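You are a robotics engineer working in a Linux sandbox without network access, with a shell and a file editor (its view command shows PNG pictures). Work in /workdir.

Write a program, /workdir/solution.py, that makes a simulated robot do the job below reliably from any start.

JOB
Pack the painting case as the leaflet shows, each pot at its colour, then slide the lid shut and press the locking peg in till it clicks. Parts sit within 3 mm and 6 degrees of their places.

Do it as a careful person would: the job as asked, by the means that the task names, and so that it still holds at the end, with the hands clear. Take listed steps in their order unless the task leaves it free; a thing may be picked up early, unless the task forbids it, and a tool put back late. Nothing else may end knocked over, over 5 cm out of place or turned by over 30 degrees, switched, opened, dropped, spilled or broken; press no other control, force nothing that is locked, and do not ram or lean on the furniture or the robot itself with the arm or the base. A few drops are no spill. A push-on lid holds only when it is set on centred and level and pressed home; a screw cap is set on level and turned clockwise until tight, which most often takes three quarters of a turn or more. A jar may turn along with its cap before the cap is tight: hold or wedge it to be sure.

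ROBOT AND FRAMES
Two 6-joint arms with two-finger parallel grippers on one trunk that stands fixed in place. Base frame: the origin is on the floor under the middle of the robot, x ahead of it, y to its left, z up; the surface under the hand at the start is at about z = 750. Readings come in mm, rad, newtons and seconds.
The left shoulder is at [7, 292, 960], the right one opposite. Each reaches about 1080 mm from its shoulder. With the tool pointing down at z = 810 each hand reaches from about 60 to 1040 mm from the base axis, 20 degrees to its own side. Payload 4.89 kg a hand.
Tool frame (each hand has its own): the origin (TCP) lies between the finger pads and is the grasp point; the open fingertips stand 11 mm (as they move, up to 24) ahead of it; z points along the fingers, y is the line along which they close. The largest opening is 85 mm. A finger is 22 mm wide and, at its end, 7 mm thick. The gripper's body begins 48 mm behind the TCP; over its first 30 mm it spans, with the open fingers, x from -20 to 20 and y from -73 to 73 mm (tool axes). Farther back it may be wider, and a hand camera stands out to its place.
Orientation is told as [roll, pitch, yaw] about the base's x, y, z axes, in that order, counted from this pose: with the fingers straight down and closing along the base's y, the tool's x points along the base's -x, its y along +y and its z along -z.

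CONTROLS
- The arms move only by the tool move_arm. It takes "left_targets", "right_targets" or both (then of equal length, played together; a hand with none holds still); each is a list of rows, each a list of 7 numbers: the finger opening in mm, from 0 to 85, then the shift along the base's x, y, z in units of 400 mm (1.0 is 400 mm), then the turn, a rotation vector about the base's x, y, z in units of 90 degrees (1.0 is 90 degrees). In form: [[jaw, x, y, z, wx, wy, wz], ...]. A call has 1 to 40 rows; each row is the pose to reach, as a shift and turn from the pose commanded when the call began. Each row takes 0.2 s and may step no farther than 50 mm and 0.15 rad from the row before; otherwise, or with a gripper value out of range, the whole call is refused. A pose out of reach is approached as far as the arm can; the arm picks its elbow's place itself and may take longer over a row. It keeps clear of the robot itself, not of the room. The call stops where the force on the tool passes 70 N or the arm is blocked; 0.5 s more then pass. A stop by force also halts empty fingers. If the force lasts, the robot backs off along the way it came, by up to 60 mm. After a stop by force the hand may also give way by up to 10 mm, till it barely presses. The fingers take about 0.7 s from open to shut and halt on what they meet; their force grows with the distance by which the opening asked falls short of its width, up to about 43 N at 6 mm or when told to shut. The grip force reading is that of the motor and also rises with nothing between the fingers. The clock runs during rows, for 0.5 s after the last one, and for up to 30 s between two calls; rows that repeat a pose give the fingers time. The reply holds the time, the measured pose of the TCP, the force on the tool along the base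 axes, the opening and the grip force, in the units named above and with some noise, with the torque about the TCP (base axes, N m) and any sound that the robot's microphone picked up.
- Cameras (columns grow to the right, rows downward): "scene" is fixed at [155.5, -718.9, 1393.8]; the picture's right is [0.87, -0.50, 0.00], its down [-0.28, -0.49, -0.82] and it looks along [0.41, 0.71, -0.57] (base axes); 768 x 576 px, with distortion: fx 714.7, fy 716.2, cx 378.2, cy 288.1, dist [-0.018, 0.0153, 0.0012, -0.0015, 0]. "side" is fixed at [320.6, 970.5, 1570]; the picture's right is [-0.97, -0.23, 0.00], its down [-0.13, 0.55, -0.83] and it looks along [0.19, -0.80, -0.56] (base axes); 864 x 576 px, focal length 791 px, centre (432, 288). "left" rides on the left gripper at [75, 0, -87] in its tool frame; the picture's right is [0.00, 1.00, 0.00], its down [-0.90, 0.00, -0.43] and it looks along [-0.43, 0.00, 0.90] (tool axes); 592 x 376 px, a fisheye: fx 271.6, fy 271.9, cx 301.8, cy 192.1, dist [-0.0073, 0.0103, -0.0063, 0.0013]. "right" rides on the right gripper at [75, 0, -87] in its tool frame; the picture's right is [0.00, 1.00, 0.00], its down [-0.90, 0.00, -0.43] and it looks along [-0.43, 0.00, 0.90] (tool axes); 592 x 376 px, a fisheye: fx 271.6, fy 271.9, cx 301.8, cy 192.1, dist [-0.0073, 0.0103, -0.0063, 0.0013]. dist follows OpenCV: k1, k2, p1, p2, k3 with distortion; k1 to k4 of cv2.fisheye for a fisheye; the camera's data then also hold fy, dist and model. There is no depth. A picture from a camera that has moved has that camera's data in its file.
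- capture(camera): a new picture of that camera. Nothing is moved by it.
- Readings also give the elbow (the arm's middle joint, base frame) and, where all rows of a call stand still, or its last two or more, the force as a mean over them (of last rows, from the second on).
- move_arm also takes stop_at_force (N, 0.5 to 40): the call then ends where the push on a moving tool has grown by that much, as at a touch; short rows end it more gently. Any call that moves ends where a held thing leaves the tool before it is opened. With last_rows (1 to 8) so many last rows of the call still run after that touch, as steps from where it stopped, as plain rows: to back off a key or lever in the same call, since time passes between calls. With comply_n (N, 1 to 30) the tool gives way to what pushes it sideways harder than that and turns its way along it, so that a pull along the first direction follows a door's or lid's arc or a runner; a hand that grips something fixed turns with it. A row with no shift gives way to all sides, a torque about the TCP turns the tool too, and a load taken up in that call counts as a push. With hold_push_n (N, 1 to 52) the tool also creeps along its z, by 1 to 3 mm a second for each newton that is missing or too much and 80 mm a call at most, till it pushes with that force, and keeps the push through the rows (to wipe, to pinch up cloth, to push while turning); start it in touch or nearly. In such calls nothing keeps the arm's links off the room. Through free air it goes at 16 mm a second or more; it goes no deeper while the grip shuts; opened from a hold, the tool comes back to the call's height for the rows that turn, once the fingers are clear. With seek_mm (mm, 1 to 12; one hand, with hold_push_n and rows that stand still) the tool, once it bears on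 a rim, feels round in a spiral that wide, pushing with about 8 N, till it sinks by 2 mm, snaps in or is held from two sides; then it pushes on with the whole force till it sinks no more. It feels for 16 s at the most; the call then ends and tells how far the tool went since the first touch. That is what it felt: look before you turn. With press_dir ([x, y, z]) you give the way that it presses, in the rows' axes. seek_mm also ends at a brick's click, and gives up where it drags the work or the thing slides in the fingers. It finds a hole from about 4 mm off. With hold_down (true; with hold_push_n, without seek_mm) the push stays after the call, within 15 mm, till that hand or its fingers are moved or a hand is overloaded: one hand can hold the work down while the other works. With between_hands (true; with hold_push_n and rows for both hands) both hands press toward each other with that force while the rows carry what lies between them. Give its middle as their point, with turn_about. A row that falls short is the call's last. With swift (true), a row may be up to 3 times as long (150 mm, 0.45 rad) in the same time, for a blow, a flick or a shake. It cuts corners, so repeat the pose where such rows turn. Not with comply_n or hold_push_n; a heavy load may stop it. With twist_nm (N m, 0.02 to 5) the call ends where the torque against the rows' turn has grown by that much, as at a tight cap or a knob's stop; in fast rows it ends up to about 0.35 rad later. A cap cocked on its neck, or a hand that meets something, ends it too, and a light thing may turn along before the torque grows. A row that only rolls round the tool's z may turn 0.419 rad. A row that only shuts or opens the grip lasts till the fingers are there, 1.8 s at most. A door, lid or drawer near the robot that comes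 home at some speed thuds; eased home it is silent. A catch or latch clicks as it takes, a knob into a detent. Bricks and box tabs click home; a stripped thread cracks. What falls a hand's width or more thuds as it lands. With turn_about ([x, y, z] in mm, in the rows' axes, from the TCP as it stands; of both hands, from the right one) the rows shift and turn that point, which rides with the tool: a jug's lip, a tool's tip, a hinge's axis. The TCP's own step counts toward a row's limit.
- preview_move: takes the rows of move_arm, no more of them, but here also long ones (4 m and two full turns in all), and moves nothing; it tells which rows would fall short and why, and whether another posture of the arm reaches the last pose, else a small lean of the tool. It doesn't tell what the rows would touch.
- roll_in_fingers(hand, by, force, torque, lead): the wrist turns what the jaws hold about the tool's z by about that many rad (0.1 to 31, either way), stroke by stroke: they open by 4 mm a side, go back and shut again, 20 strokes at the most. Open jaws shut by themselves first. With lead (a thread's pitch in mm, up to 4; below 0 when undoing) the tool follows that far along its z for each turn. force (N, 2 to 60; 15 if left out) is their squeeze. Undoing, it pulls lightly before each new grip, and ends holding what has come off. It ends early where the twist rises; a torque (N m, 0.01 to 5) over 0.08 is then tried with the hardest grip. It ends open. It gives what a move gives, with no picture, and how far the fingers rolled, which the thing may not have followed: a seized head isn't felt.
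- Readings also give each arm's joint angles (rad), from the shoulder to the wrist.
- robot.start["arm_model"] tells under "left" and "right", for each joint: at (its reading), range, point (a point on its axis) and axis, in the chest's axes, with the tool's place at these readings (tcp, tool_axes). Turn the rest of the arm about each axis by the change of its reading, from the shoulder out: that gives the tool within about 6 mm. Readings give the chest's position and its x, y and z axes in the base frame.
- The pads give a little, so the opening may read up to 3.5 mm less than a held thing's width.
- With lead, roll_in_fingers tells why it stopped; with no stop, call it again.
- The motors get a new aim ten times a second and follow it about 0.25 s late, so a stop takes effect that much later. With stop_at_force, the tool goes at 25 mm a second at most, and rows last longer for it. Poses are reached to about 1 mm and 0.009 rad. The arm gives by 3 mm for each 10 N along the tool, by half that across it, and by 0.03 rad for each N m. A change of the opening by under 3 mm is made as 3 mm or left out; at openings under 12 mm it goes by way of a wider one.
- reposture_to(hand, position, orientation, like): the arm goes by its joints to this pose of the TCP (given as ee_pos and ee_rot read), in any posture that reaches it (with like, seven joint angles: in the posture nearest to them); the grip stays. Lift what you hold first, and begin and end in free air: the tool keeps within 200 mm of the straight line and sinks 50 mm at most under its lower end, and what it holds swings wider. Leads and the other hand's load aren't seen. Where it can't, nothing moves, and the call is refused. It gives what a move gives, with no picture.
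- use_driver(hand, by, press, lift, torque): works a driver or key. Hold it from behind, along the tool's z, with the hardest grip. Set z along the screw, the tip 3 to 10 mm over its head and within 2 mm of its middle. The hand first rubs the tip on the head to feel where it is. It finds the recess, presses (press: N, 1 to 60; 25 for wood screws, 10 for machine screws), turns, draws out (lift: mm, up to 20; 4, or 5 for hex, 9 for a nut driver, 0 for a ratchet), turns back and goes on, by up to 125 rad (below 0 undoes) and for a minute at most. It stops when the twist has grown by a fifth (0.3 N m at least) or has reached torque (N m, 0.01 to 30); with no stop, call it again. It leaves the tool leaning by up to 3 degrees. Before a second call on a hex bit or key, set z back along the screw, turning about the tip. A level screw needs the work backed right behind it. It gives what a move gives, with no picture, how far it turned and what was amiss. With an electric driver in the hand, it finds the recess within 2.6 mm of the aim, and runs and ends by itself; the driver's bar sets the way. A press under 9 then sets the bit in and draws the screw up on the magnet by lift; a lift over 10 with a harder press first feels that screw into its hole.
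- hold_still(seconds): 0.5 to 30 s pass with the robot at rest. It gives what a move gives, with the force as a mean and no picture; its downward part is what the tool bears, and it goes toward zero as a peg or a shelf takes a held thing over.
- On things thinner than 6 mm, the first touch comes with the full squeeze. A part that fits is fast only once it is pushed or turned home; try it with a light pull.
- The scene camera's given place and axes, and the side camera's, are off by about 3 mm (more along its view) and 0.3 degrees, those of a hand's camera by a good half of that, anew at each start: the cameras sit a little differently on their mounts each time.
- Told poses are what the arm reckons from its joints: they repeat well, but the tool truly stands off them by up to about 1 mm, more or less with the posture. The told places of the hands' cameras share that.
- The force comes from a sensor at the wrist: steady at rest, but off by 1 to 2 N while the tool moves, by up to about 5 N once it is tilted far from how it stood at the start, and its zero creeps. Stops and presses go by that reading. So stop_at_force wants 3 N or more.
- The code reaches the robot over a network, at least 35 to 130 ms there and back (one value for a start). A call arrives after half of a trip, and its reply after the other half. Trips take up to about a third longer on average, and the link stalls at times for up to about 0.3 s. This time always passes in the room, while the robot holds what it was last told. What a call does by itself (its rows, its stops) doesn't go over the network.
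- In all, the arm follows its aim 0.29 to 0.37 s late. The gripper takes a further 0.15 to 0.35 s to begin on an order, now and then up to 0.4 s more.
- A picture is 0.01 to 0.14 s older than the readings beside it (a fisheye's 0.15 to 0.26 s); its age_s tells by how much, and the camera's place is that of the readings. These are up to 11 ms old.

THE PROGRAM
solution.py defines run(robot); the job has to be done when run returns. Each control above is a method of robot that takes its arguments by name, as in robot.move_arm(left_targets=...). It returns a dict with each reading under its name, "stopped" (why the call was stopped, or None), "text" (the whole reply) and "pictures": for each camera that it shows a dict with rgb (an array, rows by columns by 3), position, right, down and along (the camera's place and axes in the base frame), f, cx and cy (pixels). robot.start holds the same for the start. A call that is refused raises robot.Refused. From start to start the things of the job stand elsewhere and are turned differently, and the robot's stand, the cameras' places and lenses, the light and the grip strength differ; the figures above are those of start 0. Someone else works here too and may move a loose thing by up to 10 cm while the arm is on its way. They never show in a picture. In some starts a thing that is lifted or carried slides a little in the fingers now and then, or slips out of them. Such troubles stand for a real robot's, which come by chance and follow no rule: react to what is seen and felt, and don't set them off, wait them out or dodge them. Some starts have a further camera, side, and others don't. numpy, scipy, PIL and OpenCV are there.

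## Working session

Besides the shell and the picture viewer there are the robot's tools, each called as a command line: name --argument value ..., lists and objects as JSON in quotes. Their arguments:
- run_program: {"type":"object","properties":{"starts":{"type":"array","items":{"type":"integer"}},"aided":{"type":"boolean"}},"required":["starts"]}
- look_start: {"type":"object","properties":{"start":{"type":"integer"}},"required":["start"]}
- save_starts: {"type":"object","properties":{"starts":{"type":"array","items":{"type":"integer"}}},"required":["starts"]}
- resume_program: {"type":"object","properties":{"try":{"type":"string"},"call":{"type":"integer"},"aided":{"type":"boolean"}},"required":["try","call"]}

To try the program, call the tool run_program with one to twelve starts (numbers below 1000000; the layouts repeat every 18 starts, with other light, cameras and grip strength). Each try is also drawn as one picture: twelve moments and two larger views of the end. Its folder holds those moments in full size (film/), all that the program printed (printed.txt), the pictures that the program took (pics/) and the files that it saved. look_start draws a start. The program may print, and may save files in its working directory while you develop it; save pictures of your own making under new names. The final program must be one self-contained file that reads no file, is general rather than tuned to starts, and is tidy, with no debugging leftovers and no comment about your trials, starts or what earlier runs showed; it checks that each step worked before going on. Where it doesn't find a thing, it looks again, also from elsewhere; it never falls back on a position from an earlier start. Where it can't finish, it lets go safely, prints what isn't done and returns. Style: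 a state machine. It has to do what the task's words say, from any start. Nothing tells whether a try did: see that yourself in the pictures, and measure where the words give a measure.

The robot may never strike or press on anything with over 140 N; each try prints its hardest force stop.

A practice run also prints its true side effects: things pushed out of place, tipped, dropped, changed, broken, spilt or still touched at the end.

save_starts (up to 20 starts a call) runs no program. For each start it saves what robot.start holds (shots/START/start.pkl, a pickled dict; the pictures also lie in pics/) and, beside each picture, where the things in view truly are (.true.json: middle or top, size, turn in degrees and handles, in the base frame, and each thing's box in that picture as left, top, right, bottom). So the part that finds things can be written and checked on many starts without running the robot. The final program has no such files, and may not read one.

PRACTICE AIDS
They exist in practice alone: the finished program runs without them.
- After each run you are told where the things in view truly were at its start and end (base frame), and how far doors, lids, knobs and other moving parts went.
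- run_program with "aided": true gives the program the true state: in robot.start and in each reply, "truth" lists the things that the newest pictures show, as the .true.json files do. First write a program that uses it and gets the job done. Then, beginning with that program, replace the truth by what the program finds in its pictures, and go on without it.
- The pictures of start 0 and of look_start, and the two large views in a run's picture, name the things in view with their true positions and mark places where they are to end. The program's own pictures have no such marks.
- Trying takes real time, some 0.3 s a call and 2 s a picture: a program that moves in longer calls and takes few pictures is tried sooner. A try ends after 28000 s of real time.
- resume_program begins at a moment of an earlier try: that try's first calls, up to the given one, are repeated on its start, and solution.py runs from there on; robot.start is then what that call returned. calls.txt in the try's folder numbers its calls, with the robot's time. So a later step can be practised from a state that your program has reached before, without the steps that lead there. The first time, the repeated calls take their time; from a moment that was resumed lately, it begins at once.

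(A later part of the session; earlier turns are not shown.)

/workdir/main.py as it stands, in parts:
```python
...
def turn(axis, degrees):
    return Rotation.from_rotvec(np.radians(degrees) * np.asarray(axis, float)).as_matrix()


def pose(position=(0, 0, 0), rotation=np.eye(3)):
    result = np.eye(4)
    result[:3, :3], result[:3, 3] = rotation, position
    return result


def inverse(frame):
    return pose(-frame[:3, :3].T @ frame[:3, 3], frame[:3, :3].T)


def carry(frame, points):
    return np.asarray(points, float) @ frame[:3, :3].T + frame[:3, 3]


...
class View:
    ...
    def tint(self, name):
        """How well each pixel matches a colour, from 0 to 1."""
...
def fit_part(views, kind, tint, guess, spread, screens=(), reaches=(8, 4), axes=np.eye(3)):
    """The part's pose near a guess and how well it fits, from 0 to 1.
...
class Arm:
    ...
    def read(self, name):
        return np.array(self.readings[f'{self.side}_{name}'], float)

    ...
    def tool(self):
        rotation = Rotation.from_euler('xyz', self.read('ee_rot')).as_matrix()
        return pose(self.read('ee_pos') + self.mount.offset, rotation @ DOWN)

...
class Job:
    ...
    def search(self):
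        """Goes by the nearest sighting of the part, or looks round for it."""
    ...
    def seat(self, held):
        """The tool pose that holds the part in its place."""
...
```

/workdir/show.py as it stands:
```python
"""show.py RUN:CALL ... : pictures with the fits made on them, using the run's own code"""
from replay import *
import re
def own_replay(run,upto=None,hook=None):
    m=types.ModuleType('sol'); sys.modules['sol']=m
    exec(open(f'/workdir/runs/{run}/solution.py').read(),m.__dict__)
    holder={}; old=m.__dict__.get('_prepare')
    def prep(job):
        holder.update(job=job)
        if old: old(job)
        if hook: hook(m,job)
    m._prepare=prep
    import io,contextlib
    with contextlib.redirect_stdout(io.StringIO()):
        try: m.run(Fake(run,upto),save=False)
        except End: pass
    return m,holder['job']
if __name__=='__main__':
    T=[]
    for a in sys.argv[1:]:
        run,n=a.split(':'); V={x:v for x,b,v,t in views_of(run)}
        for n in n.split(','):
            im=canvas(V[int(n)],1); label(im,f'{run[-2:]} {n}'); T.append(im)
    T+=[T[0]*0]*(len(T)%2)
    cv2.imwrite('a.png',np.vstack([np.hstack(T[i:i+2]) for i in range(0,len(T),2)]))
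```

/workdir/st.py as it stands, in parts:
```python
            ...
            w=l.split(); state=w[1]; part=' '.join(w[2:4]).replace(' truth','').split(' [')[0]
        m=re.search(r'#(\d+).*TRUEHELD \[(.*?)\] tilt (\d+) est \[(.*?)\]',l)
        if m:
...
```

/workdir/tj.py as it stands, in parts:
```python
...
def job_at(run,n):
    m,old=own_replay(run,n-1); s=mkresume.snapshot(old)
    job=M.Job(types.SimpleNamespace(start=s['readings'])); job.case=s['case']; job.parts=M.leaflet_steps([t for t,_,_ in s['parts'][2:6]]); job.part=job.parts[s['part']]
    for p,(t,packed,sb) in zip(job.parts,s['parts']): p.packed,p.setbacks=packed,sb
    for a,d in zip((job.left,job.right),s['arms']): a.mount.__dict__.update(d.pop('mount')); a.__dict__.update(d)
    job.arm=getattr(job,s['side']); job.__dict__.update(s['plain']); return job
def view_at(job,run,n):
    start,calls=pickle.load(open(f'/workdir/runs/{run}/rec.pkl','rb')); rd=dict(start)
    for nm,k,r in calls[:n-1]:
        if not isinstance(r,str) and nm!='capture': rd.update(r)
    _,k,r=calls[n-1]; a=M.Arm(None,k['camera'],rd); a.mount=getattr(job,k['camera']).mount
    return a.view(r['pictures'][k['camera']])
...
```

```bash
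cd /workdir && cat lg.sh; ./lg.sh 033_start80 208 250 | cut -c1-210
```

```text
#!/bin/bash
# lg.sh run from to : compact log slice by call number
python3 - "$@" <<'PY'
import sys,re
run,a,b=sys.argv[1],int(sys.argv[2]),int(sys.argv[3]); mode=sys.argv[4] if len(sys.argv)>4 else ''
n=0
for l in open(f'/workdir/runs/{run}/log.txt'):
    m=re.match(r'  #(\d+)',l)
    if m: n=int(m.group(1))
    if a<=n<=b:
        if m and 'q' in mode and 'stopped' not in l and 'heard' not in l: continue
        l=re.sub(r"\{'stop_at_force': (\d+)\}",r'sf\1',l); l=re.sub(r'stopped in row (\d+) \(\w+ hand\): ',r'STOP\1 ',l).replace('the force on th','').replace('the force on t','')
        if 't' not in mode: l=re.sub(r' T\[[^]]*\]','',l)
        l=re.sub(r'(\d+\.\d)\d+',r'\1',l) if m else l
        l=re.sub(r' +',' ',l).replace('[ ','[').replace(' ]',']')
        print(l.rstrip()[:150])
PY
 #208 415.9 r7 p[23.6 62.1 49.1] r[-0.1 0. 89.9] F[-0.9, -0.6, 6.7] w27.6 sf9
> release green pot
 #209 417.6 r1 p[23.6 62.1 49.2] r[-0.1 0. 89.9] F[-0.2, 0.2, 0.2] w36.5
 #210 418.9 r3 p[23.3 61.8 80.8] r[-0.1 0. 89.9] F[-0.5, -0.1, 0.2] w36.5
> check green pot
 #211 420.6 r5 p[11.8 76.9 99.7] r[-0.1 -0.1 89.9] F[-0.1, -0.9, -0.1] w85.2
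 #212 capture right
 case 1.0 [-0.4 0.08 -0.23 -0.01]
 fit green 0.74 [0.4 -0.29 -0.01] [-0.02 -0.04 -0.11]
> note_packed green pot
> choose green pot
> search candle
> locate candle
 #213 424.1 r13 p[-60.4 -370.1 219.7] r[-0.4 -0.1 0.1] F[0.1, -0.5, 0.4] w85.2
 #214 428.0 l16 p[-59.4 256.8 113.0] r[0. -0.1 90.3] F[-0.1, 0.2, 0.4] w85.2
 #215 capture left
 best white 1 4 0.94 [-115.21 247.27 18.04] z[-0. 1. -0.01] x[-0.01 -0.01 -1.]
 #216 430.2 l6 p[-114.6 253.9 80.8] r[0.1 -0.1 90.3] F[0.9, -0.4, 0.7] w36.0
 #217 capture left
 best white 2 6 0.91 [-114.86 247.13 19.] z[-0. 1. -0.01] x[0.29 -0.01 -0.96]
> grasp candle
 #218 433.7 l11 p[-114.0 254.2 36.3] r[0.1 0.4 90.3] F[0.6, -0.2, 0.6] w36.0 sf5
 #219 435.2 l1 p[-114.1 254.2 36.2] r[-0.2 0.5 90.3] F[0.5, -0.1, 0.6] w21.6
> lift candle
> align candle
 #220 436.9 l5 p[-114.5 254.2 85.0] r[-0.2 0.5 90.3] F[0.3, -0.1, -0.8] w21.6
 #221 441.0 l17 p[32.0 -19.6 83.9] r[-8.8 -0.1 90.0] F[-0.1, -0.4, -0.4] w20.9
 #222 capture left
 fit white 0.51 [-0.02 -0.06 0.01] [-0. 0.01 -0.24]
 fit white 0.53 [-1.73 0.21 -10.96] [-0. 12.8 0.09]
 fit white 0.57 [-2.26 0.12 -8.3] [-0. 22.05 0.01]
 fit white 0.48 [-1.68 0.22 -10.95] [-0. 1.88 0.1]
 fit white 0.52 [-0.26 -1.54 6.88] [0.01 -10.56 -0.11]
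 fit white 0.43 [-2.26 0.39 -13.79] [0.01 -6. 0.2]
 case 0.95 [-0.11 -0.23 0.14 0.06]
!! candle: INJECTED setback
> recover candle
> put_back candle
 #223 444.8 l14 p[-113.6 252.5 86.2] r[-0.4 1.0 89.6] F[3.7, -9.3, 2.3] w20.9
 #224 446.1 l22 p[-114.3 254.7 75.1] r[0. 0.5 90.0] F[0.0, -0.4, 0.2] w0.0 sf4 STOP5 the held thing
!! candle: it slipped out of the fingers
> recover candle
 #225 447.6 l1 p[-114.2 254.6 75.1] r[0. 0.5 90.0] F[0.0, -0.6, 0.2] w19.9
 #226 448.5 l1 p[-114.5 254.5 79.3] r[0. 0.5 90.0] F[0.2, -0.4, -0.2] w19.9
 #227 452.4 l16 p[-114.6 254.2 213.6] r[-0.2 0. 0.] F[0.6, -0.4, -0.3] w85.2
 #228 capture left
 best white 1 2 0.97 [-264.06 432.54 13.29] z[-0.13 0.99 0.02] x[-0. 0.02 -1.]
 best white 1 2 0.6 [-105.45 246.87 -11.31] z[-0.19 0.98 0.02] x[-0.01 0.02 -1.]
 best white 1 2 0.26 [8.25 307.43 29.44] z[0.12 -0.99 0.01] x[-0. -0.01 -1.]
 best pink 1 1 0.81 [-205.86 173.61 10.34] z[0. 0.01 1.] x[0.99 0.13 -0.]
 best brass 1 4 0.37 [-93.31 259.72 18.85] z[0.05 -0.02 1.] x[1. -0. -0.05]
 best brass 1 3 0.46 [-110.78 138.6 22.45] z[0.07 -0.02 1.] x[1. 0. -0.07]
 best brass 1 4 0.47 [22.72 137.55 4.01] z[1. -0.01 -0.02] x[-0.02 -0. -1.]
 best brass 1 4 0.42 [-56.13 305.73 4.43] z[0.01 -1. -0.02] x[-0. 0.02 -1.]
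 best brass 1 2 0.19 [-15.04 213.76 15.02] z[0. -0.01 1.] x[1. 0.06 -0.]
 best brass 1 2 0.45 [-25.22 131.42 7.31] z[-0.96 -0.29 0.01] x[-0.01 -0. -1.]
> search candle
> locate candle
 #229 457.7 l17 p[-52.4 262.3 113.3] r[-0.1 -0.8 100.7] F[0.2, -0.3, 0.5] w85.2
 #230 capture left
 best white 1 4 0.63 [-126.03 251.55 3.63] z[-0.22 0.97 -0.03] x[0.01 -0.03 -1.]
 #231 461.5 l12 p[-125.9 312.7 77.7] r[-0.1 0.1 43.0] F[0.7, -0.9, 0.2] w35.3
 #232 capture left
 best white 2 6 0.51 [-116.88 251.1 23.92] z[-0.18 0.98 0.] x[-0.08 -0.01 -1.]
 #233 465.2 l12 p[-117.8 256.7 86.6] r[-0.2 -0.2 100.1] F[0.0, 0.3, -0.1] w35.3
 #234 capture left
 best white 3 6 0.32 [-119.12 251.1 28.34] z[-0.24 0.97 0.11] x[0.23 0.17 -0.96]
!! candle: it is not where it was last seen
> recover candle
 #235 470.0 l17 p[-116.6 249.5 213.5] r[0.1 -0.0 0.1] F[0.5, -0.3, -0.7] w85.2
 #236 capture left
 best white 1 2 0.96 [-264.21 433.41 12.54] z[-0.13 0.99 0.01] x[0. 0.02 -1.]
 best white 1 2 0.57 [-104.47 246.18 -12.82] z[-0.18 0.98 0.01] x[-0.01 0.01 -1.]
 best white 1 1 0.28 [19.52 281.99 -6.76] z[-0.17 0.98 0.03] x[0. 0.03 -1.]
 best pink 1 1 0.83 [-205.92 173.75 10.49] z[0. 0.01 1.] x[0.99 0.13 -0.]
 best brass 1 4 0.38 [-88.74 271.52 10.06] z[0.83 -0.56 -0.] x[-0. 0. -1.]
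 best brass 1 4 0.47 [24.49 139.28 2.68] z[1. -0.06 -0.02] x[-0.02 0. -1.]
 best brass 1 4 0.44 [-109.54 136.89 19.15] z[0.04 -0.01 1.] x[1. 0.02 -0.04]
 best brass 1 2 0.45 [-30.99 132.26 8.64] z[1. -0.08 0.01] x[0.01 -0. -1.]
 best brass 1 4 0.37 [-61.28 311.48 14.26] z[0.02 -0.02 1.] x[1. -0.03 -0.02]
 best brass 1 4 0.42 [-55.8 306.9 3.62] z[-0.17 -0.99 -0.02] x[0. 0.02 -1.]
> search candle
> locate candle
 #237 475.2 l17 p[-210.4 445.2 112.9] r[-0.1 -0.9 97.5] F[0.4, -0.6, 0.0] w85.2
 #238 capture left
 best white 1 4 0.95 [-262.76 429.93 17.23] z[-0.13 0.99 0.] x[-0.01 0. -1.]
 #239 477.2 l6 p[-240.5 440.2 94.4] r[-0.2 -0.4 97.5] F[0.4, -0.6, 0.2] w36.0 ["left hand out of reach, approached as far as the arm can: row 2 (row 2
!! candle: the hand could not get there
> recover candle
 #240 481.3 l17 p[-169.7 397.8 213.5] r[0.4 -0.1 0.1] F[-0.3, -0.5, -0.2] w85.2
 #241 capture left
 best white 1 2 0.94 [-262.5 429.74 16.93] z[-0.13 0.99 0.] x[-0. 0. -1.]
 best white 1 2 0.65 [-104.35 233.93 1.] z[-0.2 0.98 0.06] x[-0.01 0.06 -1.]
 best pink 1 2 0.91 [-205.68 172.39 9.68] z[-0. -0. 1.] x[0.99 0.13 0.]
 best brass 1 4 0.36 [-87.65 268.45 18.17] z[-0. -0.05 1.] x[1. 0.02 0.]
 best brass 1 3 0.5 [-48.26 200.45 10.1] z[-0.98 0.19 -0.] x[0. -0. -1.]
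> search candle
> locate candle
 #242 486.1 l17 p[-208.5 442.9 114.8] r[0.1 -0.1 97.6] F[0.5, -0.6, 0.5] w85.2
 #243 capture left
 best white 1 4 0.95 [-262.8 430.15 17.37] z[-0.13 0.99 -0.] x[0. -0. -1.]
 #244 488.2 l6 p[-241.1 438.6 93.9] r[0. 0. 97.5] F[0.3, 0.0, 0.2] w36.5 ["left hand out of reach, approached as far as the arm can: row 2 (row 2: the
!! candle: the hand could not get there
> recover candle
 #245 492.3 l17 p[-170.7 398.3 212.9] r[0.2 0. 0.1] F[0.1, -0.3, -0.6] w85.2
 #246 capture left
 best white 1 2 0.95 [-262.57 429.83 17.02] z[-0.13 0.99 0.01] x[-0. 0.01 -1.]
 best white 1 2 0.65 [-104.49 234.15 1.44] z[-0.2 0.98 0.05] x[-0.01 0.05 -1.]
 best pink 1 2 0.91 [-205.61 172.27 9.41] z[-0. -0. 1.] x[0.99 0.13 0.]
 best brass 1 4 0.35 [-88.43 268.95 18.9] z[0. -0.05 1.] x[1. 0.02 0.]
 best brass 1 3 0.48 [-47.01 204.23 8.14] z[-0.89 -0.45 -0.03] x[0.03 0.01 -1.]
> search candle
> locate candle
 #247 497.1 l17 p[-209.0 443.6 114.7] r[0.2 -0.2 97.6] F[0.8, -0.6, 0.4] w85.2
 #248 capture left
 best white 1 4 0.92 [-263.02 430.37 16.66] z[-0.13 0.99 0.01] x[-0.01 0. -1.]
 #249 499.1 l6 p[-241.0 439.4 93.5] r[0.4 -0.4 97.5] F[1.1, -0.4, -0.1] w35.5 ["left hand out of reach, approached as far as the arm can: row 2 (row 2
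!! candle: the hand could not get there
> recover candle
 #250 503.3 l17 p[-169.3 397.8 213.7] r[-0.4 0.0 0.1] F[-0.2, -0.6, -0.3] w85.2
```

View /workdir/runs/033_start80/film.png

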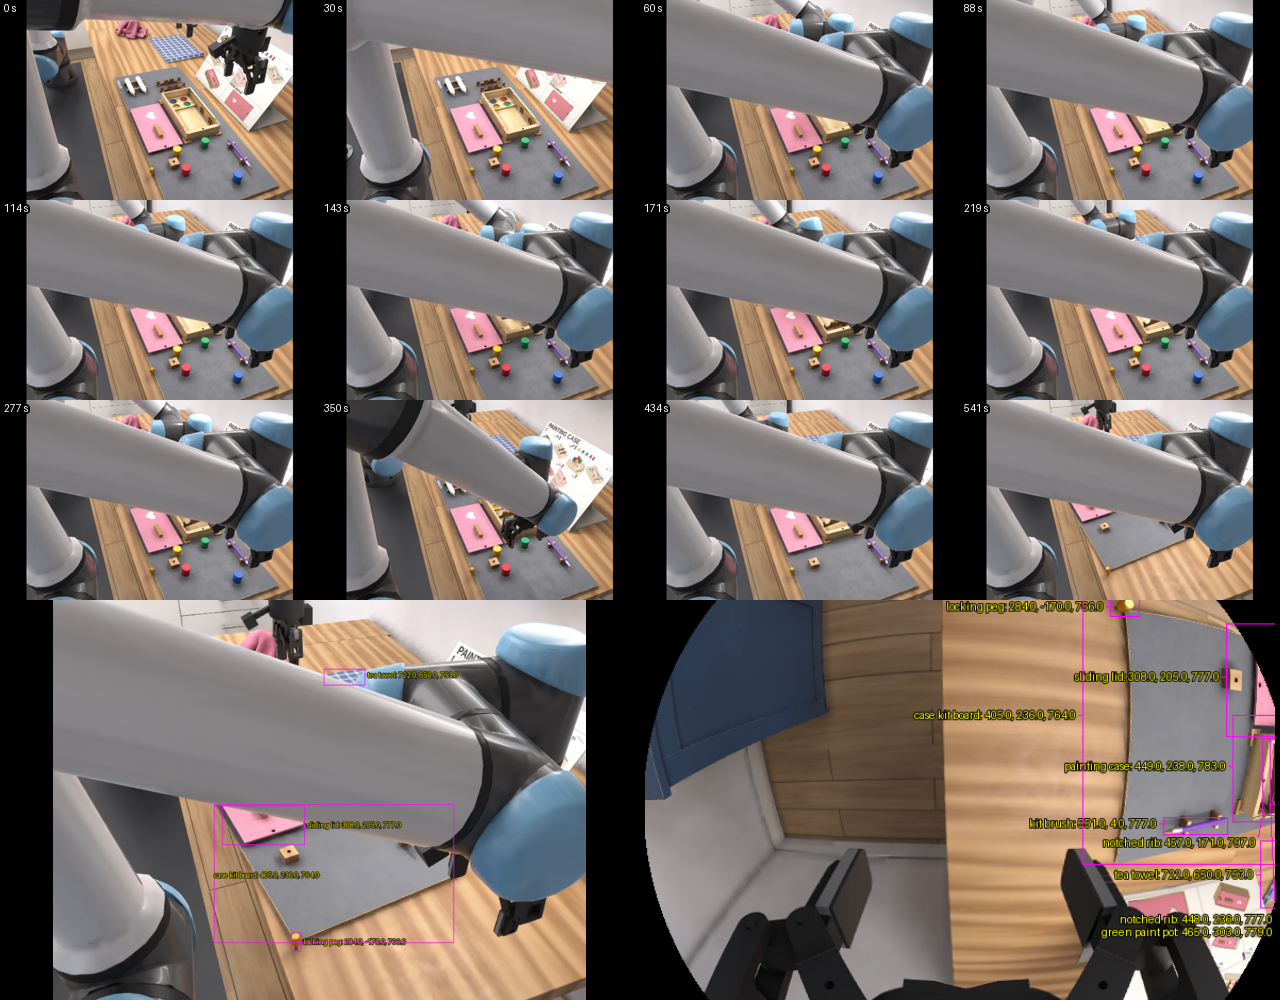

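```bash
cd /workdir && python3 show.py 033_start80:212,217,222,228; ./lg.sh 033_start80 44 135 q | grep -v "fit\|best\|case " | cut -c1-150
```

```text
!! rib: INJECTED setback
> recover rib
> put_back rib
 #48 101.5 l25 p[15.3 191.8 30.4] r[0. 0.5 0.] F[-0.2, -0.5, 0.8] w6.0 sf4 STOP25
> choose rib
> search rib
> locate rib
> grasp rib
> lift rib
> align rib
 #59 119.6 l14 p[21.2 -29.7 86.9] r[0.2 -0.2 0.] F[-0.4, -0.1, 0.1] w0.0 STOP10 the held thing
!! rib: it slipped out of the fingers
> recover rib
> search rib
> locate rib
> grasp rib
> lift rib
> align rib
> enter_rib rib
 #73 148.2 l25 p[1.7 -70.1 41.7] r[-0.2 -0.2 0.] F[-0.5, -0.3, 1.2] w6.0 sf6 STOP24
> release rib
> check rib
> note_packed rib
> choose rib
> search rib
> locate rib
> grasp rib
> lift rib
> set_down rib
 #105 219.3 l10 p[18.8 291.5 23.8] r[0.2 -0.1 10.0] F[0.5, -0.3, 0.8] w25.9 sf4 STOP10
> search rib
> locate rib
> grasp rib
> lift rib
> set_down rib
 #119 253.6 l25 p[-19.0 335.4 21.3] r[0. 60.2 100.1] F[-3.2, -1.6, -0.2] w47.3 sf4 STOP25
> search rib
> locate rib
> grasp rib
> lift rib
> align rib
> enter_rib rib
> release rib
> check rib
```

View /workdir/a.png

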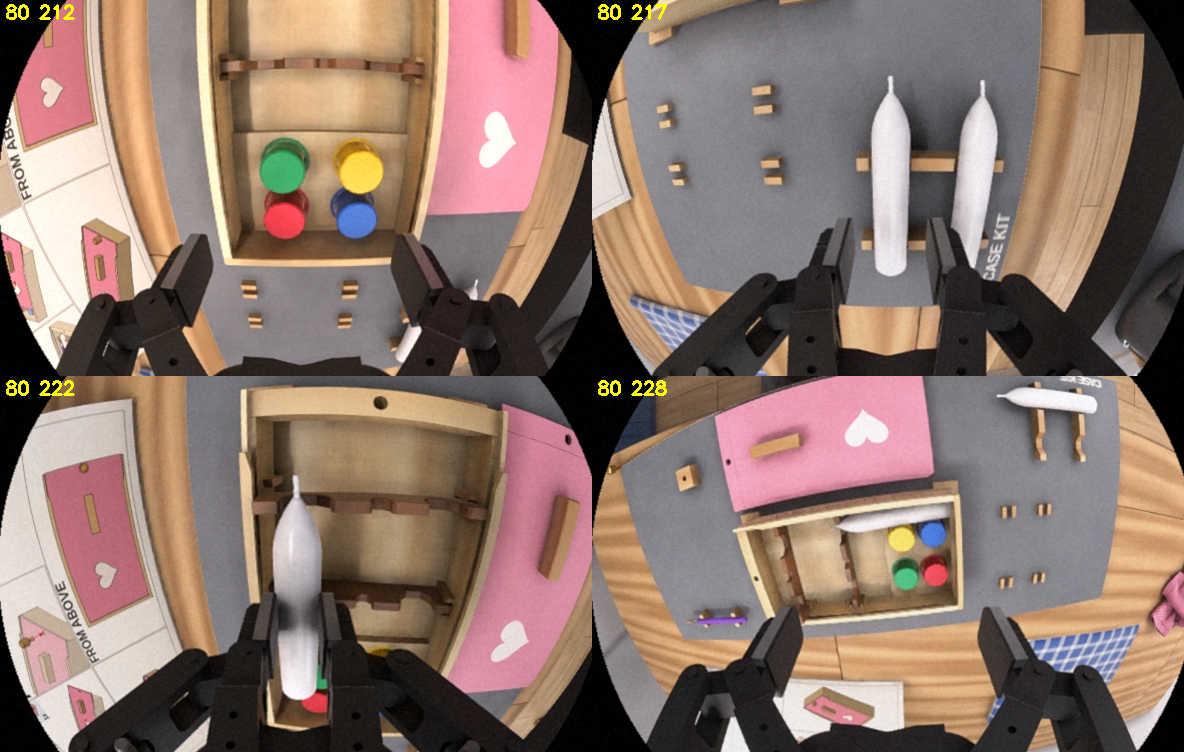

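```bash
cd /workdir && grep -n -B3 -A3 "fit white" runs/033_start84/log.txt | grep -m2 "capture"; grep -A8 "> align candle" runs/033_start84/log.txt | head -9 | cut -c1-140; cat > solution.py <<'E'
import numpy as np
def run(robot):
    r = robot.capture(camera='left')
    print(r['text'][:100])
    print(robot.start['left_ee_pos'], robot.start['left_ee_rot'], robot.start['left_width'])
    for t in r['truth']:
        if 'candle' in t['name'] or 'rib' in t['name'] or t['name']=='painting case': print(t['name'], t['centre'], t['yaw'], t['tilt'])
E
sed -n 219,225p runs/033_start80/calls.txt | cut -c1-150
```

```text
352-  #172 capture left 
380-  #186 capture left 
> align candle 
  #170 319.9 l5 p[-116.96  256.81   85.57] r[ 0.11  0.11 90.01] F[0.3, -0.2, -0.1] T[0.02, 0.01, 0.0] w21.6   
  #171 324.1 l17 p[ 30.24 -17.79  84.77] r[-8.88  0.   90.01] F[-0.8, -0.4, 0.4] T[0.05, -0.1, 0.02] w21.6   
  #172 capture left 
    fit white 0.82 [-0.08 -0.   -0.01] [ 0.   -0.01  0.2 ]
    fit white 0.85 [-0.03 -0.01 -1.23] [0.   0.16 0.22]
    case 0.99 [0.37 0.13 0.25 0.01]
!! candle: INJECTED setback
> recover candle 
219 435.2 s move_arm
220 436.9 s move_arm
221 441.0 s move_arm
222 441.1 s capture
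223 444.8 s move_arm
224 446.1 s move_arm
225 447.6 s move_arm
```

resume_program --try "033_start80" --call 221 --aided true

```text
start 80: the program ran to its end; ended at 441 s after 1 calls; force stops 0; side effects: case candle is still touched; picture: runs/034_start80/film.png
truly, at the start (base frame, mm): notched rib middle [530.0, 225.0, 772.0], turned -90.0 degrees; notched rib middle [530.0, 275.0, 772.0], turned -90.0 degrees; blank candle middle [347.0, 279.0, 778.0], turned 0.0 degrees; blank candle middle [399.0, 279.0, 778.0], turned 0.0 degrees; kit brush middle [585.0, -214.0, 777.0], turned 180.0 degrees; red paint pot middle [392.0, -212.0, 774.0], turned 134.0 degrees; green paint pot middle [501.0, -131.0, 774.0], turned -46.0 degrees; blue paint pot middle [528.0, -287.0, 774.0], turned 93.0 degrees; yellow paint pot middle [396.0, -134.0, 774.0], turned 80.0 degrees; sliding lid middle [370.0, 17.0, 777.0], turned -90.0 degrees; locking peg middle [295.0, -176.0, 766.0], turned 165.0 degrees; painting case middle [515.0, 31.0, 783.0], turned -90.0 degrees; case leaflet middle [785.0, 97.0, 883.0], turned -88.0 degrees; case kit board middle [470.0, 35.0, 764.0], turned -90.0 degrees
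truly, at the end (base frame, mm): notched rib middle [514.0, 29.0, 777.0], turned -90.0 degrees; notched rib middle [514.0, -36.0, 797.0], turned -89.0 degrees; blank candle middle [347.0, 279.0, 778.0], turned 0.0 degrees; blank candle middle [550.0, 14.0, 819.0], turned -8.0 degrees; kit brush middle [585.0, -214.0, 777.0], turned 180.0 degrees; red paint pot middle [538.0, 127.0, 779.0], turned 134.0 degrees; green paint pot middle [539.0, 93.0, 779.0], turned -47.0 degrees; blue paint pot middle [490.0, 128.0, 779.0], turned 93.0 degrees; yellow paint pot middle [490.0, 94.0, 779.0], turned 80.0 degrees; sliding lid middle [370.0, 17.0, 777.0], turned -90.0 degrees; locking peg middle [295.0, -176.0, 766.0], turned 165.0 degrees; painting case middle [514.0, 32.0, 783.0], turned -90.0 degrees; case kit board middle [470.0, 35.0, 764.0], turned -90.0 degrees; case leaflet middle [785.0, 97.0, 883.0], turned -88.0 degrees
taken
[545.9, 13.9, 844.3] [-0.154, -0.002, 1.571] 20.9
notched rib [514.0, 29.0, 777.0] -90.0 0
notched rib [514.0, -36.0, 797.0] -89.0 7
blank candle [347.0, 279.0, 778.0] 0.0 90
blank candle [550.0, 14.0, 819.0] -8.0 88
painting case [514.0, 32.0, 783.0] -90.0 0
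```

```bash
cd /workdir && ./lg.sh 033_start80 59 104 | grep -v "best \(pink\|white\|brass\|red\|green\|blue\|yellow\|purple\)" | cut -c1-150; python3 show.py 033_start80:62,71,77,93
```

```text
 #59 119.6 l14 p[21.2 -29.7 86.9] r[0.2 -0.2 0.] F[-0.4, -0.1, 0.1] w0.0 STOP10 the held thing
!! rib: it slipped out of the fingers
> recover rib
 #60 121.0 l1 p[21.3 -29.9 86.8] r[0.1 -0.2 0.] F[0.4, 0.0, 0.0] w19.9
 #61 123.1 l7 p[21.3 -30.1 213.2] r[-0.1 0.1 0.] F[0.1, 0.1, -0.3] w85.2
 #62 capture left
 best brown 1 3 0.91 [15.27 246.11 10.67] z[0. -0.01 1.] x[1. 0. -0.]
 best brown 1 4 0.42 [-6.8 62.73 35.76] z[0.36 0.04 0.93] x[0.91 0.21 -0.36]
> search rib
> locate rib
 #63 127.7 l10 p[15.7 188.7 113.0] r[0.5 0.2 -0.1] F[0.1, -0.8, 0.5] w85.2
 #64 capture left
 best brown 1 6 0.8 [16.39 244.89 9.52] z[-0.02 -0. 1.] x[1. -0. 0.02]
 #65 130.1 l6 p[15.4 242.8 78.5] r[0.2 -0.9 -0.1] F[-0.3, -0.6, 0.4] w22.1
 #66 capture left
 best brown 2 10 0.8 [15.28 243.95 12.9] z[0. -0. 1.] x[-1. -0. 0.]
> grasp rib
 #67 134.2 l10 p[15.6 241.9 31.0] r[0.1 0.1 -0.1] F[0.2, -0.2, 0.6] w22.1 sf5
 #68 135.7 l1 p[15.6 241.9 31.0] r[0.1 0.1 -0.1] F[0.3, -0.3, 0.9] w6.0
> lift rib
> align rib
 #69 137.5 l5 p[15.1 241.9 87.0] r[0.1 0.1 -0.1] F[-0.1, -0.2, -0.3] w6.0
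 #70 141.4 l16 p[21.9 -45.3 87.2] r[0.1 0.1 -0.1] F[-0.5, 0.2, 0.0] w6.0
 #71 capture left
 fit brown 0.92 [-0.08 0.25 -0.] [-0. -0.01 -0.04]
 fit brown 0.92 [-0.44 0.24 1.62] [-0. -0.15 -0.08]
 case 0.95 [-0.05 0.07 -0.08 0.02]
> enter_rib rib
 #72 142.9 l3 p[0.7 -69.7 87.1] r[-0.1 3.9 -0.1] F[0.2, 0.0, -0.2] w6.0
 #73 148.2 l25 p[1.7 -70.1 41.7] r[-0.2 -0.2 0.] F[-0.5, -0.3, 1.2] w6.0 sf6 STOP24
> release rib
 #74 149.5 l1 p[1.7 -70.1 41.6] r[-0.2 -0.1 0.] F[0.0, -0.5, 0.4] w13.9
 #75 150.8 l3 p[1.3 -70.1 76.9] r[-0.2 -0.2 -0.1] F[0.0, -0.2, -0.8] w13.9
> check rib
 #76 152.6 l5 p[0.1 -54.5 97.8] r[0.1 0. -0.1] F[0.1, -0.5, -0.1] w84.7
 #77 capture left
 case 1.0 [0.22 -0.08 -0.09 0.12]
 fit brown 0.76 [1.2 -0.81 0.05] [0.25 -0.05 -0.42]
> note_packed rib
> choose rib
> search rib
 #78 155.0 l8 p[-74.7 -1.4 213.1] r[0.1 0. -0.1] F[0.1, -0.6, -0.4] w84.7
 #79 capture left
 best brown 1 4 0.35 [-223.26 23.2 2.07] z[-1. 0. 0.01] x[-0. -1. -0.01]
 best brown 1 3 0.75 [17.75 -18.25 5.9] z[-0.91 -0.42 0.02] x[0.42 -0.91 0.01]
> locate rib
 #80 161.6 l15 p[-48.8 -7.3 114.0] r[0.2 -21.6 -64.8] F[-1.2, -0.8, -0.5] w84.7
 #81 capture left
 best brown 1 5 0.66 [-18.54 18.49 55.88] z[-0.4 0.19 -0.89] x[0.53 -0.75 -0.4]
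 #82 163.2 l1 p[-49.0 -7.0 124.3] r[0.2 -21.6 -64.8] F[-1.5, -0.7, -1.0] w84.7
 #83 166.3 l12 p[10.2 3.0 127.8] r[-12.2 23.7 -54.3] F[0.5, 0.4, 0.6] w22.1
 #84 capture left
 best brown 2 7 0.78 [16.83 -18.3 8.23] z[-0.91 -0.42 0.] x[0.42 -0.91 -0.01]
 #85 171.4 l12 p[0.5 14.6 79.1] r[0.1 -21.7 -64.8] F[-0.8, -0.5, -0.5] w42.0
 #86 capture left
 best brown 3 12 0.78 [17.03 -18.28 7.91] z[-0.91 -0.42 0.02] x[0.42 -0.91 -0.01]
 #87 176.8 l7 p[5.9 3.8 76.8] r[0.2 -0.1 -64.8] F[0.0, -0.1, 0.0] w42.0
 #88 capture left
 best brown 4 13 0.78 [17.13 -18.38 7.72] z[-0.9 -0.42 0.03] x[0.42 -0.91 -0.01]
> grasp rib
 #89 183.1 l10 p[6.1 3.8 28.9] r[0.2 -0.1 -64.8] F[0.1, -0.2, 0.1] w42.0 sf5
 #90 185.2 l1 p[6.1 3.8 28.9] r[0.2 -0.1 -64.8] F[0.0, -0.3, 0.1] w25.9
> lift rib
 #91 187.0 l5 p[5.8 3.9 40.2] r[0.2 0. -64.8] F[-0.7, -0.3, -0.8] w25.9
 #92 188.7 l5 p[5.4 4.0 51.7] r[0.1 0.0 -64.9] F[-0.5, -0.8, -1.9] w25.9
 #93 190.4 l5 p[6.1 3.6 63.7] r[0.2 0.1 -64.8] F[0.0, -0.6, -1.8] w25.9
 #94 192.1 l5 p[6.4 3.6 75.2] r[0.2 0.1 -64.8] F[-0.2, -0.1, -1.7] w25.9
 #95 193.8 l5 p[6.3 3.7 87.1] r[0.2 0.1 -64.6] F[-0.3, 0.2, -1.2] w25.9
 #96 195.5 l5 p[6.3 3.9 99.6] r[0.2 -0.0 -64.8] F[0.0, -0.2, -0.6] w25.9
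 #97 197.2 l5 p[6.3 4.1 110.0] r[0.2 -0.0 -64.8] F[-0.1, -0.5, -0.6] w25.9
 #98 198.9 l5 p[6.3 4.0 121.6] r[0.2 -0.0 -64.8] F[0.0, -0.4, -0.5] w25.9
 #99 200.7 l5 p[6.1 4.0 133.5] r[0.1 -0.0 -64.8] F[-0.1, -0.5, -0.7] w25.9
 #100 202.4 l5 p[6.2 3.8 145.4] r[0.2 -0.0 -64.8] F[0.1, -0.1, -0.6] w25.9
> set_down rib
 #101 205.9 l14 p[-80.5 228.0 145.3] r[0.4 -0.1 0.1] F[0.3, -0.5, -0.4] w25.9
 #102 capture left
 #103 207.9 l6 p[18.7 291.7 145.3] r[0.2 0. 10.0] F[-0.3, -0.7, 0.0] w25.9
 #104 216.6 l40 p[18.3 291.4 45.2] r[0.2 -0.2 10.0] F[-0.2, -0.1, 1.3] w25.9 sf4Traceback (most recent call last):
  File "/workdir/show.py", line 23, in <module>
    im=canvas(V[int(n)],1); label(im,f'{run[-2:]} {n}'); T.append(im)
              ~^^^^^^^^
KeyError: 93
```

```bash
cd /workdir && cat show.py | head -20; cat > t30.py <<'E'
from tj import *
run=sys.argv[1]; out=[]
def hook(m,job):
    m._KEEP=False
    for name in('release','press_peg'):
        def mk(f):
            def w():
                if job.part.kind.name!='lid': out.append(f'{job.part.kind.name}:{job.arm.tool[2,3]-job.seat(job.held)[2,3]:.1f}')
                return f()
            return w
        setattr(job,name,mk(getattr(job,name)))
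own_replay(run,None,hook); print(run,*out)
E
(for r in runs/016_* runs/030_* runs/031_start7[1-6] runs/029_start6[0-2]; do timeout 100 python3 t30.py $(basename $r) 2>&1 | tail -1; done) > o1.txt 2>&1; cat o1.txt
```

```text
"""show.py RUN:CALL ... : pictures with the fits made on them, using the run's own code"""
from replay import *
import re
def own_replay(run,upto=None,hook=None):
    m=types.ModuleType('sol'); sys.modules['sol']=m
    exec(open(f'/workdir/runs/{run}/solution.py').read(),m.__dict__)
    holder={}; old=m.__dict__.get('_prepare')
    def prep(job):
        holder.update(job=job)
        if old: old(job)
        if hook: hook(m,job)
    m._prepare=prep
    import io,contextlib
    with contextlib.redirect_stdout(io.StringIO()):
        try: m.run(Fake(run,upto),save=False)
        except End: pass
    return m,holder['job']
if __name__=='__main__':
    T=[]
    for a in sys.argv[1:]:
016_start37 rib:-0.9 rib:-0.8 pot:-0.5 pot:-0.4 pot:-0.5 pot:-1.0 candle:-0.7 candle:-0.2 brush:1.6 peg:4.0
016_start38 rib:0.2 rib:0.4 pot:-0.8 pot:-0.3 pot:0.3 pot:-0.9 candle:-0.3 candle:0.6 brush:-0.0 peg:4.9
016_start39 rib:-0.5 rib:0.6 pot:0.0 pot:-1.2 pot:-0.9 pot:-1.6 candle:-0.6 candle:-0.7 brush:5.9 peg:5.9
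016_start40 rib:-0.1 rib:0.0 pot:-0.9 pot:-0.1 pot:0.4 pot:-0.9 candle:0.1 candle:-0.1 brush:0.9 peg:7.0
016_start41 rib:-0.2 rib:0.3 pot:0.2 pot:-0.1 pot:-0.1 pot:-0.0 candle:-0.6 candle:0.3 brush:1.0 peg:5.8
016_start42 rib:-1.1 rib:-0.8 pot:-0.0 pot:-0.7 pot:-0.1 pot:-0.1 candle:0.7 candle:0.3 brush:2.0 peg:5.9
016_start43 rib:-0.4 rib:-0.2 pot:-0.9 pot:-1.2 pot:-0.6 pot:-1.1 candle:-1.4 candle:-1.3 brush:0.7 peg:5.3
016_start44 rib:0.0 rib:-0.4 pot:-0.3 pot:0.3 pot:-2.7 pot:-1.3 candle:-0.3 candle:-1.5 brush:0.5 peg:5.0
030_start67 rib:-1.3 rib:-1.6 pot:0.3 pot:0.2 pot:-1.1 pot:0.3 candle:-0.4 candle:0.6 brush:0.9 peg:5.2
030_start68 rib:-0.2 rib:1.0 pot:-0.6 pot:0.2 pot:0.2 pot:0.1 candle:-0.2 candle:-0.2 brush:0.2 peg:5.1
030_start69 rib:1.2 rib:-0.3 pot:0.3 pot:-0.3 pot:-0.3 pot:0.6 candle:1.8 candle:0.3 brush:-0.4 peg:5.5
030_start70 rib:-1.3 rib:-0.4 pot:-1.3 pot:0.9 pot:0.0 pot:-0.6 candle:-1.1 candle:-0.8 brush:0.7 peg:4.9
031_start71 rib:-0.1 rib:-0.1 pot:0.2 pot:-0.0 pot:-1.5 pot:-0.1 candle:-0.6 candle:1.2 brush:2.0 peg:6.8
031_start72 rib:-0.6 rib:0.3 pot:-0.9 pot:-0.1 pot:-1.0 pot:-0.3 candle:0.1 candle:0.3 brush:1.2 candle:0.2 peg:4.3
031_start73 rib:-1.2 rib:-0.3 pot:-0.8 pot:-0.0 pot:-0.5 pot:-0.4 candle:0.3 candle:-1.0 brush:2.2 peg:5.6
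031_start74 rib:-0.6 rib:-0.8 pot:-1.2 pot:-0.9 pot:2.4 pot:0.3 candle:0.4 candle:-1.3 brush:1.6 peg:4.3
031_start75 rib:-0.0 rib:-1.0 pot:-0.8 pot:-0.0 pot:-0.6 pot:-0.6 candle:0.1 candle:0.1 brush:0.6 peg:4.6
031_start76 rib:0.8 rib:-0.1 pot:0.2 pot:0.1 pot:-1.0 pot:-0.9 candle:-0.4 candle:-1.1 brush:0.4 peg:-1.5
029_start60 rib:-0.4 rib:-0.4 pot:-0.7 pot:-0.1 pot:-1.3 pot:-0.8 candle:-0.4 candle:-1.0 brush:0.1 peg:6.2
029_start61 rib:2.0 rib:-0.2 pot:-0.4 pot:-0.7 pot:-0.9 pot:-0.1 candle:0.0 candle:-0.0 brush:0.7 peg:4.7
029_start62 rib:-0.2 rib:-0.0 pot:-0.7 pot:-0.5 pot:0.5 pot:-0.1 candle:-1.0 candle:0.4 peg:5.1
```

```bash
cd /workdir && cat > t31.py <<'E'
from tj import *
job=job_at('033_start80',222); v=view_at(job,'033_start80',222); p=job.part
print('held',job.held[:3,3].round(1),'true',M.carry(M.inverse(v.tool),np.array([550,14,819.])+[0.7,-0.7,0.3]).round(1))
for sink,pitch in [(0,0),(4,0),(7,0),(10,0),(7,12),(7,-12)]:
  for reaches in ((16,8,4),(8,4),(4,)):
    pivot=M.pose((0,0,15+sink),M.turn(M.Y,pitch))@M.pose((0,0,-15))
    f,q=M.fit_part([v],p.kind,p.tint,v.tool@pivot@job.held,(0.5,0.5,6,0.1,5,0.3),reaches=reaches,axes=v.tool[:3,:3])
    h=M.inverse(v.tool)@f; print(sink,pitch,reaches,round(q,2),h[:3,3].round(1),round(np.degrees(np.arcsin(h[2,2])),1))
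import cv2
cv2.imwrite('a.png',np.hstack([v.rgb[...,::-1],np.dstack([v.tint('white')*255]*3)]).astype(np.uint8))
E
timeout 300 python3 t31.py
```

```text
held [ 8.5  0.  19. ] true [ 2.3 -0.8 27.1]
0 0 (16, 8, 4) 0.53 [6.8 0.2 8. ] 12.9
0 0 (8, 4) 0.68 [ 7.7 -0.1 21.7] 0.5
0 0 (4,) 0.68 [ 7.7 -0.1 21.7] 0.4
4 0 (16, 8, 4) 0.65 [ 7.8 -0.2 22.9] -0.7
4 0 (8, 4) 0.69 [ 7.7 -0.1 21.9] 0.2
4 0 (4,) 0.68 [ 7.7 -0.1 21.8] 0.3
7 0 (16, 8, 4) 0.66 [ 7.7 -0.2 22.7] -0.3
7 0 (8, 4) 0.66 [ 7.8 -0.2 22.7] -0.5
7 0 (4,) 0.68 [ 7.7 -0.1 22. ] 0.1
10 0 (16, 8, 4) 0.66 [ 7.7 -0.2 22.8] -0.4
10 0 (8, 4) 0.66 [ 7.7 -0.2 22.8] -0.5
10 0 (4,) 0.68 [ 7.7 -0.1 22. ] 0.2
7 12 (16, 8, 4) 0.52 [7.2 0.2 7.1] 13.5
7 12 (8, 4) 0.67 [ 7.9 -0.1 21.3] 0.7
7 12 (4,) 0.6 [ 7.8 -0.1 22.6] 2.5
7 -12 (16, 8, 4) 0.65 [ 6.7 -0.1 22.4] 0.5
7 -12 (8, 4) 0.65 [ 7.4 -0.2 23.7] -1.1
7 -12 (4,) 0.68 [ 7.5 -0.1 22.6] -0.2
```

View /workdir/a.png

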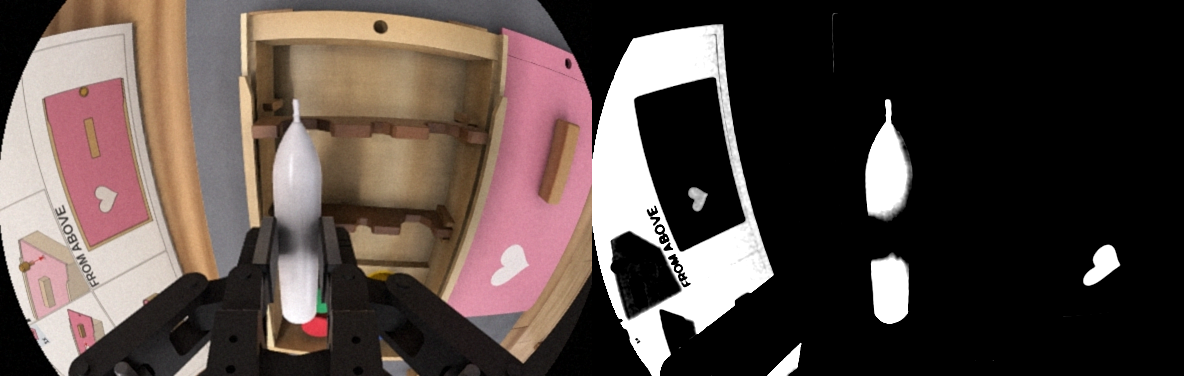

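```bash
cd /workdir && cat > t31.py <<'E'
from tj import *
job=job_at('033_start80',222); v=view_at(job,'033_start80',222); p=job.part
print('held',job.held[:3,3].round(1),'true',M.carry(M.inverse(v.tool),np.array([550,14,819.])).round(1), 'case',job.case[:3,3], 'tool', v.tool[:3,3], job.left.mount.offset)
for sx in (0.5,2,5):
 for sink,pitch in [(0,0),(7,0)]:
  for reaches in ((16,8,4),(8,4)):
    pivot=M.pose((0,0,15+sink),M.turn(M.Y,pitch))@M.pose((0,0,-15))
    f,q=M.fit_part([v],p.kind,p.tint,v.tool@pivot@job.held,(sx,0.5,6,0.1,5,0.3),reaches=reaches,axes=v.tool[:3,:3])
    h=M.inverse(v.tool)@f; print(sx,sink,pitch,reaches,round(q,2),h[:3,3].round(1),round(np.degrees(np.arcsin(h[2,2])),1))
E
timeout 300 python3 t31.py; grep -h "TRUEHELD" runs/01[124]_*/log.txt | awk '{print}' | sed 's/.*TRUEHELD//' | python3 -c "
import sys,re,numpy as np
for l in sys.stdin:
    m=re.search(r'\[(.*?)\] tilt (\d+) est \[(.*?)\]',l); t,e=(np.array(m.group(k).split(),float) for k in(1,3)); d=t-e
    if abs(d[0])>2.5 or d[2]>3: print(d.round(1),e.round(),m.group(2))
" | head -40
```

```text
held [ 8.5  0.  19. ] true [ 1.6 -0.1 27.3] case [513.96  33.49 760.35] tool [545.72  15.52 845.97] [-0.28  1.72  1.67]
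0.5 0 0 (16, 8, 4) 0.53 [6.8 0.2 8. ] 12.9
0.5 0 0 (8, 4) 0.68 [ 7.7 -0.1 21.7] 0.5
0.5 7 0 (16, 8, 4) 0.66 [ 7.7 -0.2 22.7] -0.3
0.5 7 0 (8, 4) 0.66 [ 7.8 -0.2 22.7] -0.5
2 0 0 (16, 8, 4) 0.84 [ 0.1 -0.1 25.3] 2.7
2 0 0 (8, 4) 0.7 [ 3.5 -0.1 23.6] 1.7
2 7 0 (16, 8, 4) 0.84 [ 0.  -0.2 25.4] 2.6
2 7 0 (8, 4) 0.69 [ 4.  -0.2 23.7] 1.4
5 0 0 (16, 8, 4) 0.84 [-0.2 -0.2 25.7] 2.6
5 0 0 (8, 4) 0.85 [ 0.4 -0.1 25.2] 2.5
5 7 0 (16, 8, 4) 0.85 [-0.2 -0.2 25.9] 2.5
5 7 0 (8, 4) 0.76 [ 0.8 -0.1 24.9] 2.5
[1.1 0.7 3.7] [-0. -0. 19.] 0
[ 1.  -0.1  3.3] [-3.  0. 26.] 33
[ 0.9 -1.1  3. ] [-0. -0. 30.] 1
[2.5 0.5 1. ] [-0. -0. 20.] 0
[2.6 0.6 0.1] [-1.  0. 29.] 1
```

```bash
cd /workdir && cat > t32.py <<'E'
import glob,re,numpy as np,collections
S=collections.defaultdict(list)
for d in sorted(glob.glob('runs/01[4-9]*')+glob.glob('runs/0[23]*')):
    try: L=open(d+'/log.txt').read().split('\n')
    except: continue
    state='';part='';fits=[];n=0
    for l in L+['> end']:
        m=re.match(r'  #(\d+) capture',l)
        if m and state=='align': n=m.group(1)
        if l.startswith('> '):
            if state=='align' and len(fits)>1: S[part].append((fits[0][0],max(fits[1:]),d[5:],n))
            fits=[]; state=l.split()[1]; w=l.split()[2:4]; part=('pot' if 'pot' in w else w[0]) if w else ''
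        m=re.match(r'\s+fit (\w+) ([\d.]+) \[(.*?)\] \[(.*?)\]',l)
        if m and state=='align' and (m.group(1)!='pink' or part=='lid'): fits.append((float(m.group(2)),round(float(m.group(3).split()[2]),1)))
for k,v in sorted(S.items()):
    print(k,len(v),'steady pct',np.percentile([a[0] for a in v],[5,25,50,75]),'best pct',np.percentile([max(a[0],a[1][0]) for a in v],[0,5,25,50]))
    print('   slid:',[(a[0],a[1]) for a in v if a[1][0]>a[0]+.08 and abs(a[1][1])>2.5][:14])
    print('   worst:',sorted((max(a[0],a[1][0]),a[2],a[3]) for a in v)[:4])
E
python3 t32.py
```

```text
brush 47 steady pct [0.59  0.615 0.66  0.68 ] best pct [0.54  0.616 0.67  0.69 ]
   slid: [(0.6, (0.68, 2.9)), (0.59, (0.71, 2.9)), (0.5, (0.67, -2.6))]
   worst: [(0.54, '019_start50', '225'), (0.59, '014_start25', '159'), (0.61, '033_start84', '233'), (0.63, '019_start46', '200')]
candle 100 steady pct [0.7795 0.82   0.835  0.85  ] best pct [0.57   0.8195 0.84   0.86  ]
   slid: [(0.72, (0.84, 2.9))]
   worst: [(0.57, '033_start80', '222'), (0.81, '016_start44', '129'), (0.81, '019_start48', '180'), (0.81, '024_start58', '144')]
lid 50 steady pct [0.409 0.61  0.65  0.68 ] best pct [0.5    0.6435 0.68   0.695 ]
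   slid: [(0.43, (0.74, 16.3)), (0.53, (0.66, 5.6)), (0.48, (0.69, 11.9)), (0.19, (0.69, 19.6)), (0.4, (0.5, 7.8)), (0.31, (0.69, 19.7)), (0.53, (0.66, 2.7)), (0.42, (0.74, 18.3)), (0.54, (0.69, 7.1))]
   worst: [(0.5, '016_start38', '190'), (0.59, '016_start38', '197'), (0.63, '031_start76', '198'), (0.66, '015_start35', '202')]
peg 41 steady pct [0.29 0.59 0.7  0.78] best pct [0.65 0.67 0.72 0.78]
   slid: [(0.35, (0.78, 5.8)), (0.59, (0.74, 4.6)), (0.55, (0.69, 5.0)), (0.25, (0.79, 4.4)), (0.65, (0.75, 3.0)), (0.31, (0.74, 3.1)), (0.26, (0.84, 3.7)), (0.67, (0.76, 2.9)), (0.47, (0.77, 9.1))]
   worst: [(0.65, '031_start71', '341'), (0.67, '016_start39', '201'), (0.67, '031_start78', '228'), (0.68, '024_start55', '193')]
pot 211 steady pct [0.56  0.68  0.73  0.765] best pct [0.61 0.7  0.74 0.77]
   slid: [(0.6, (0.69, 2.9)), (0.35, (0.71, 3.5)), (0.64, (0.74, 2.6)), (0.45, (0.8, 3.2)), (0.61, (0.72, 2.7)), (0.66, (0.78, 2.6)), (0.67, (0.84, 4.4)), (0.62, (0.74, 3.1))]
   worst: [(0.61, '024_start53', '90'), (0.66, '029_start59', '100'), (0.66, '029_start66', '149'), (0.66, '031_start78', '124')]
rib 115 steady pct [0.757 0.81  0.84  0.86 ] best pct [0.69 0.78 0.83 0.85]
   slid: [(0.57, (0.69, -10.1)), (0.7, (0.8, 7.6))]
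   worst: [(0.69, '024_start56', '122'), (0.72, '024_start56', '70'), (0.75, '016_start39', '47'), (0.75, '019_start45', '47')]
```

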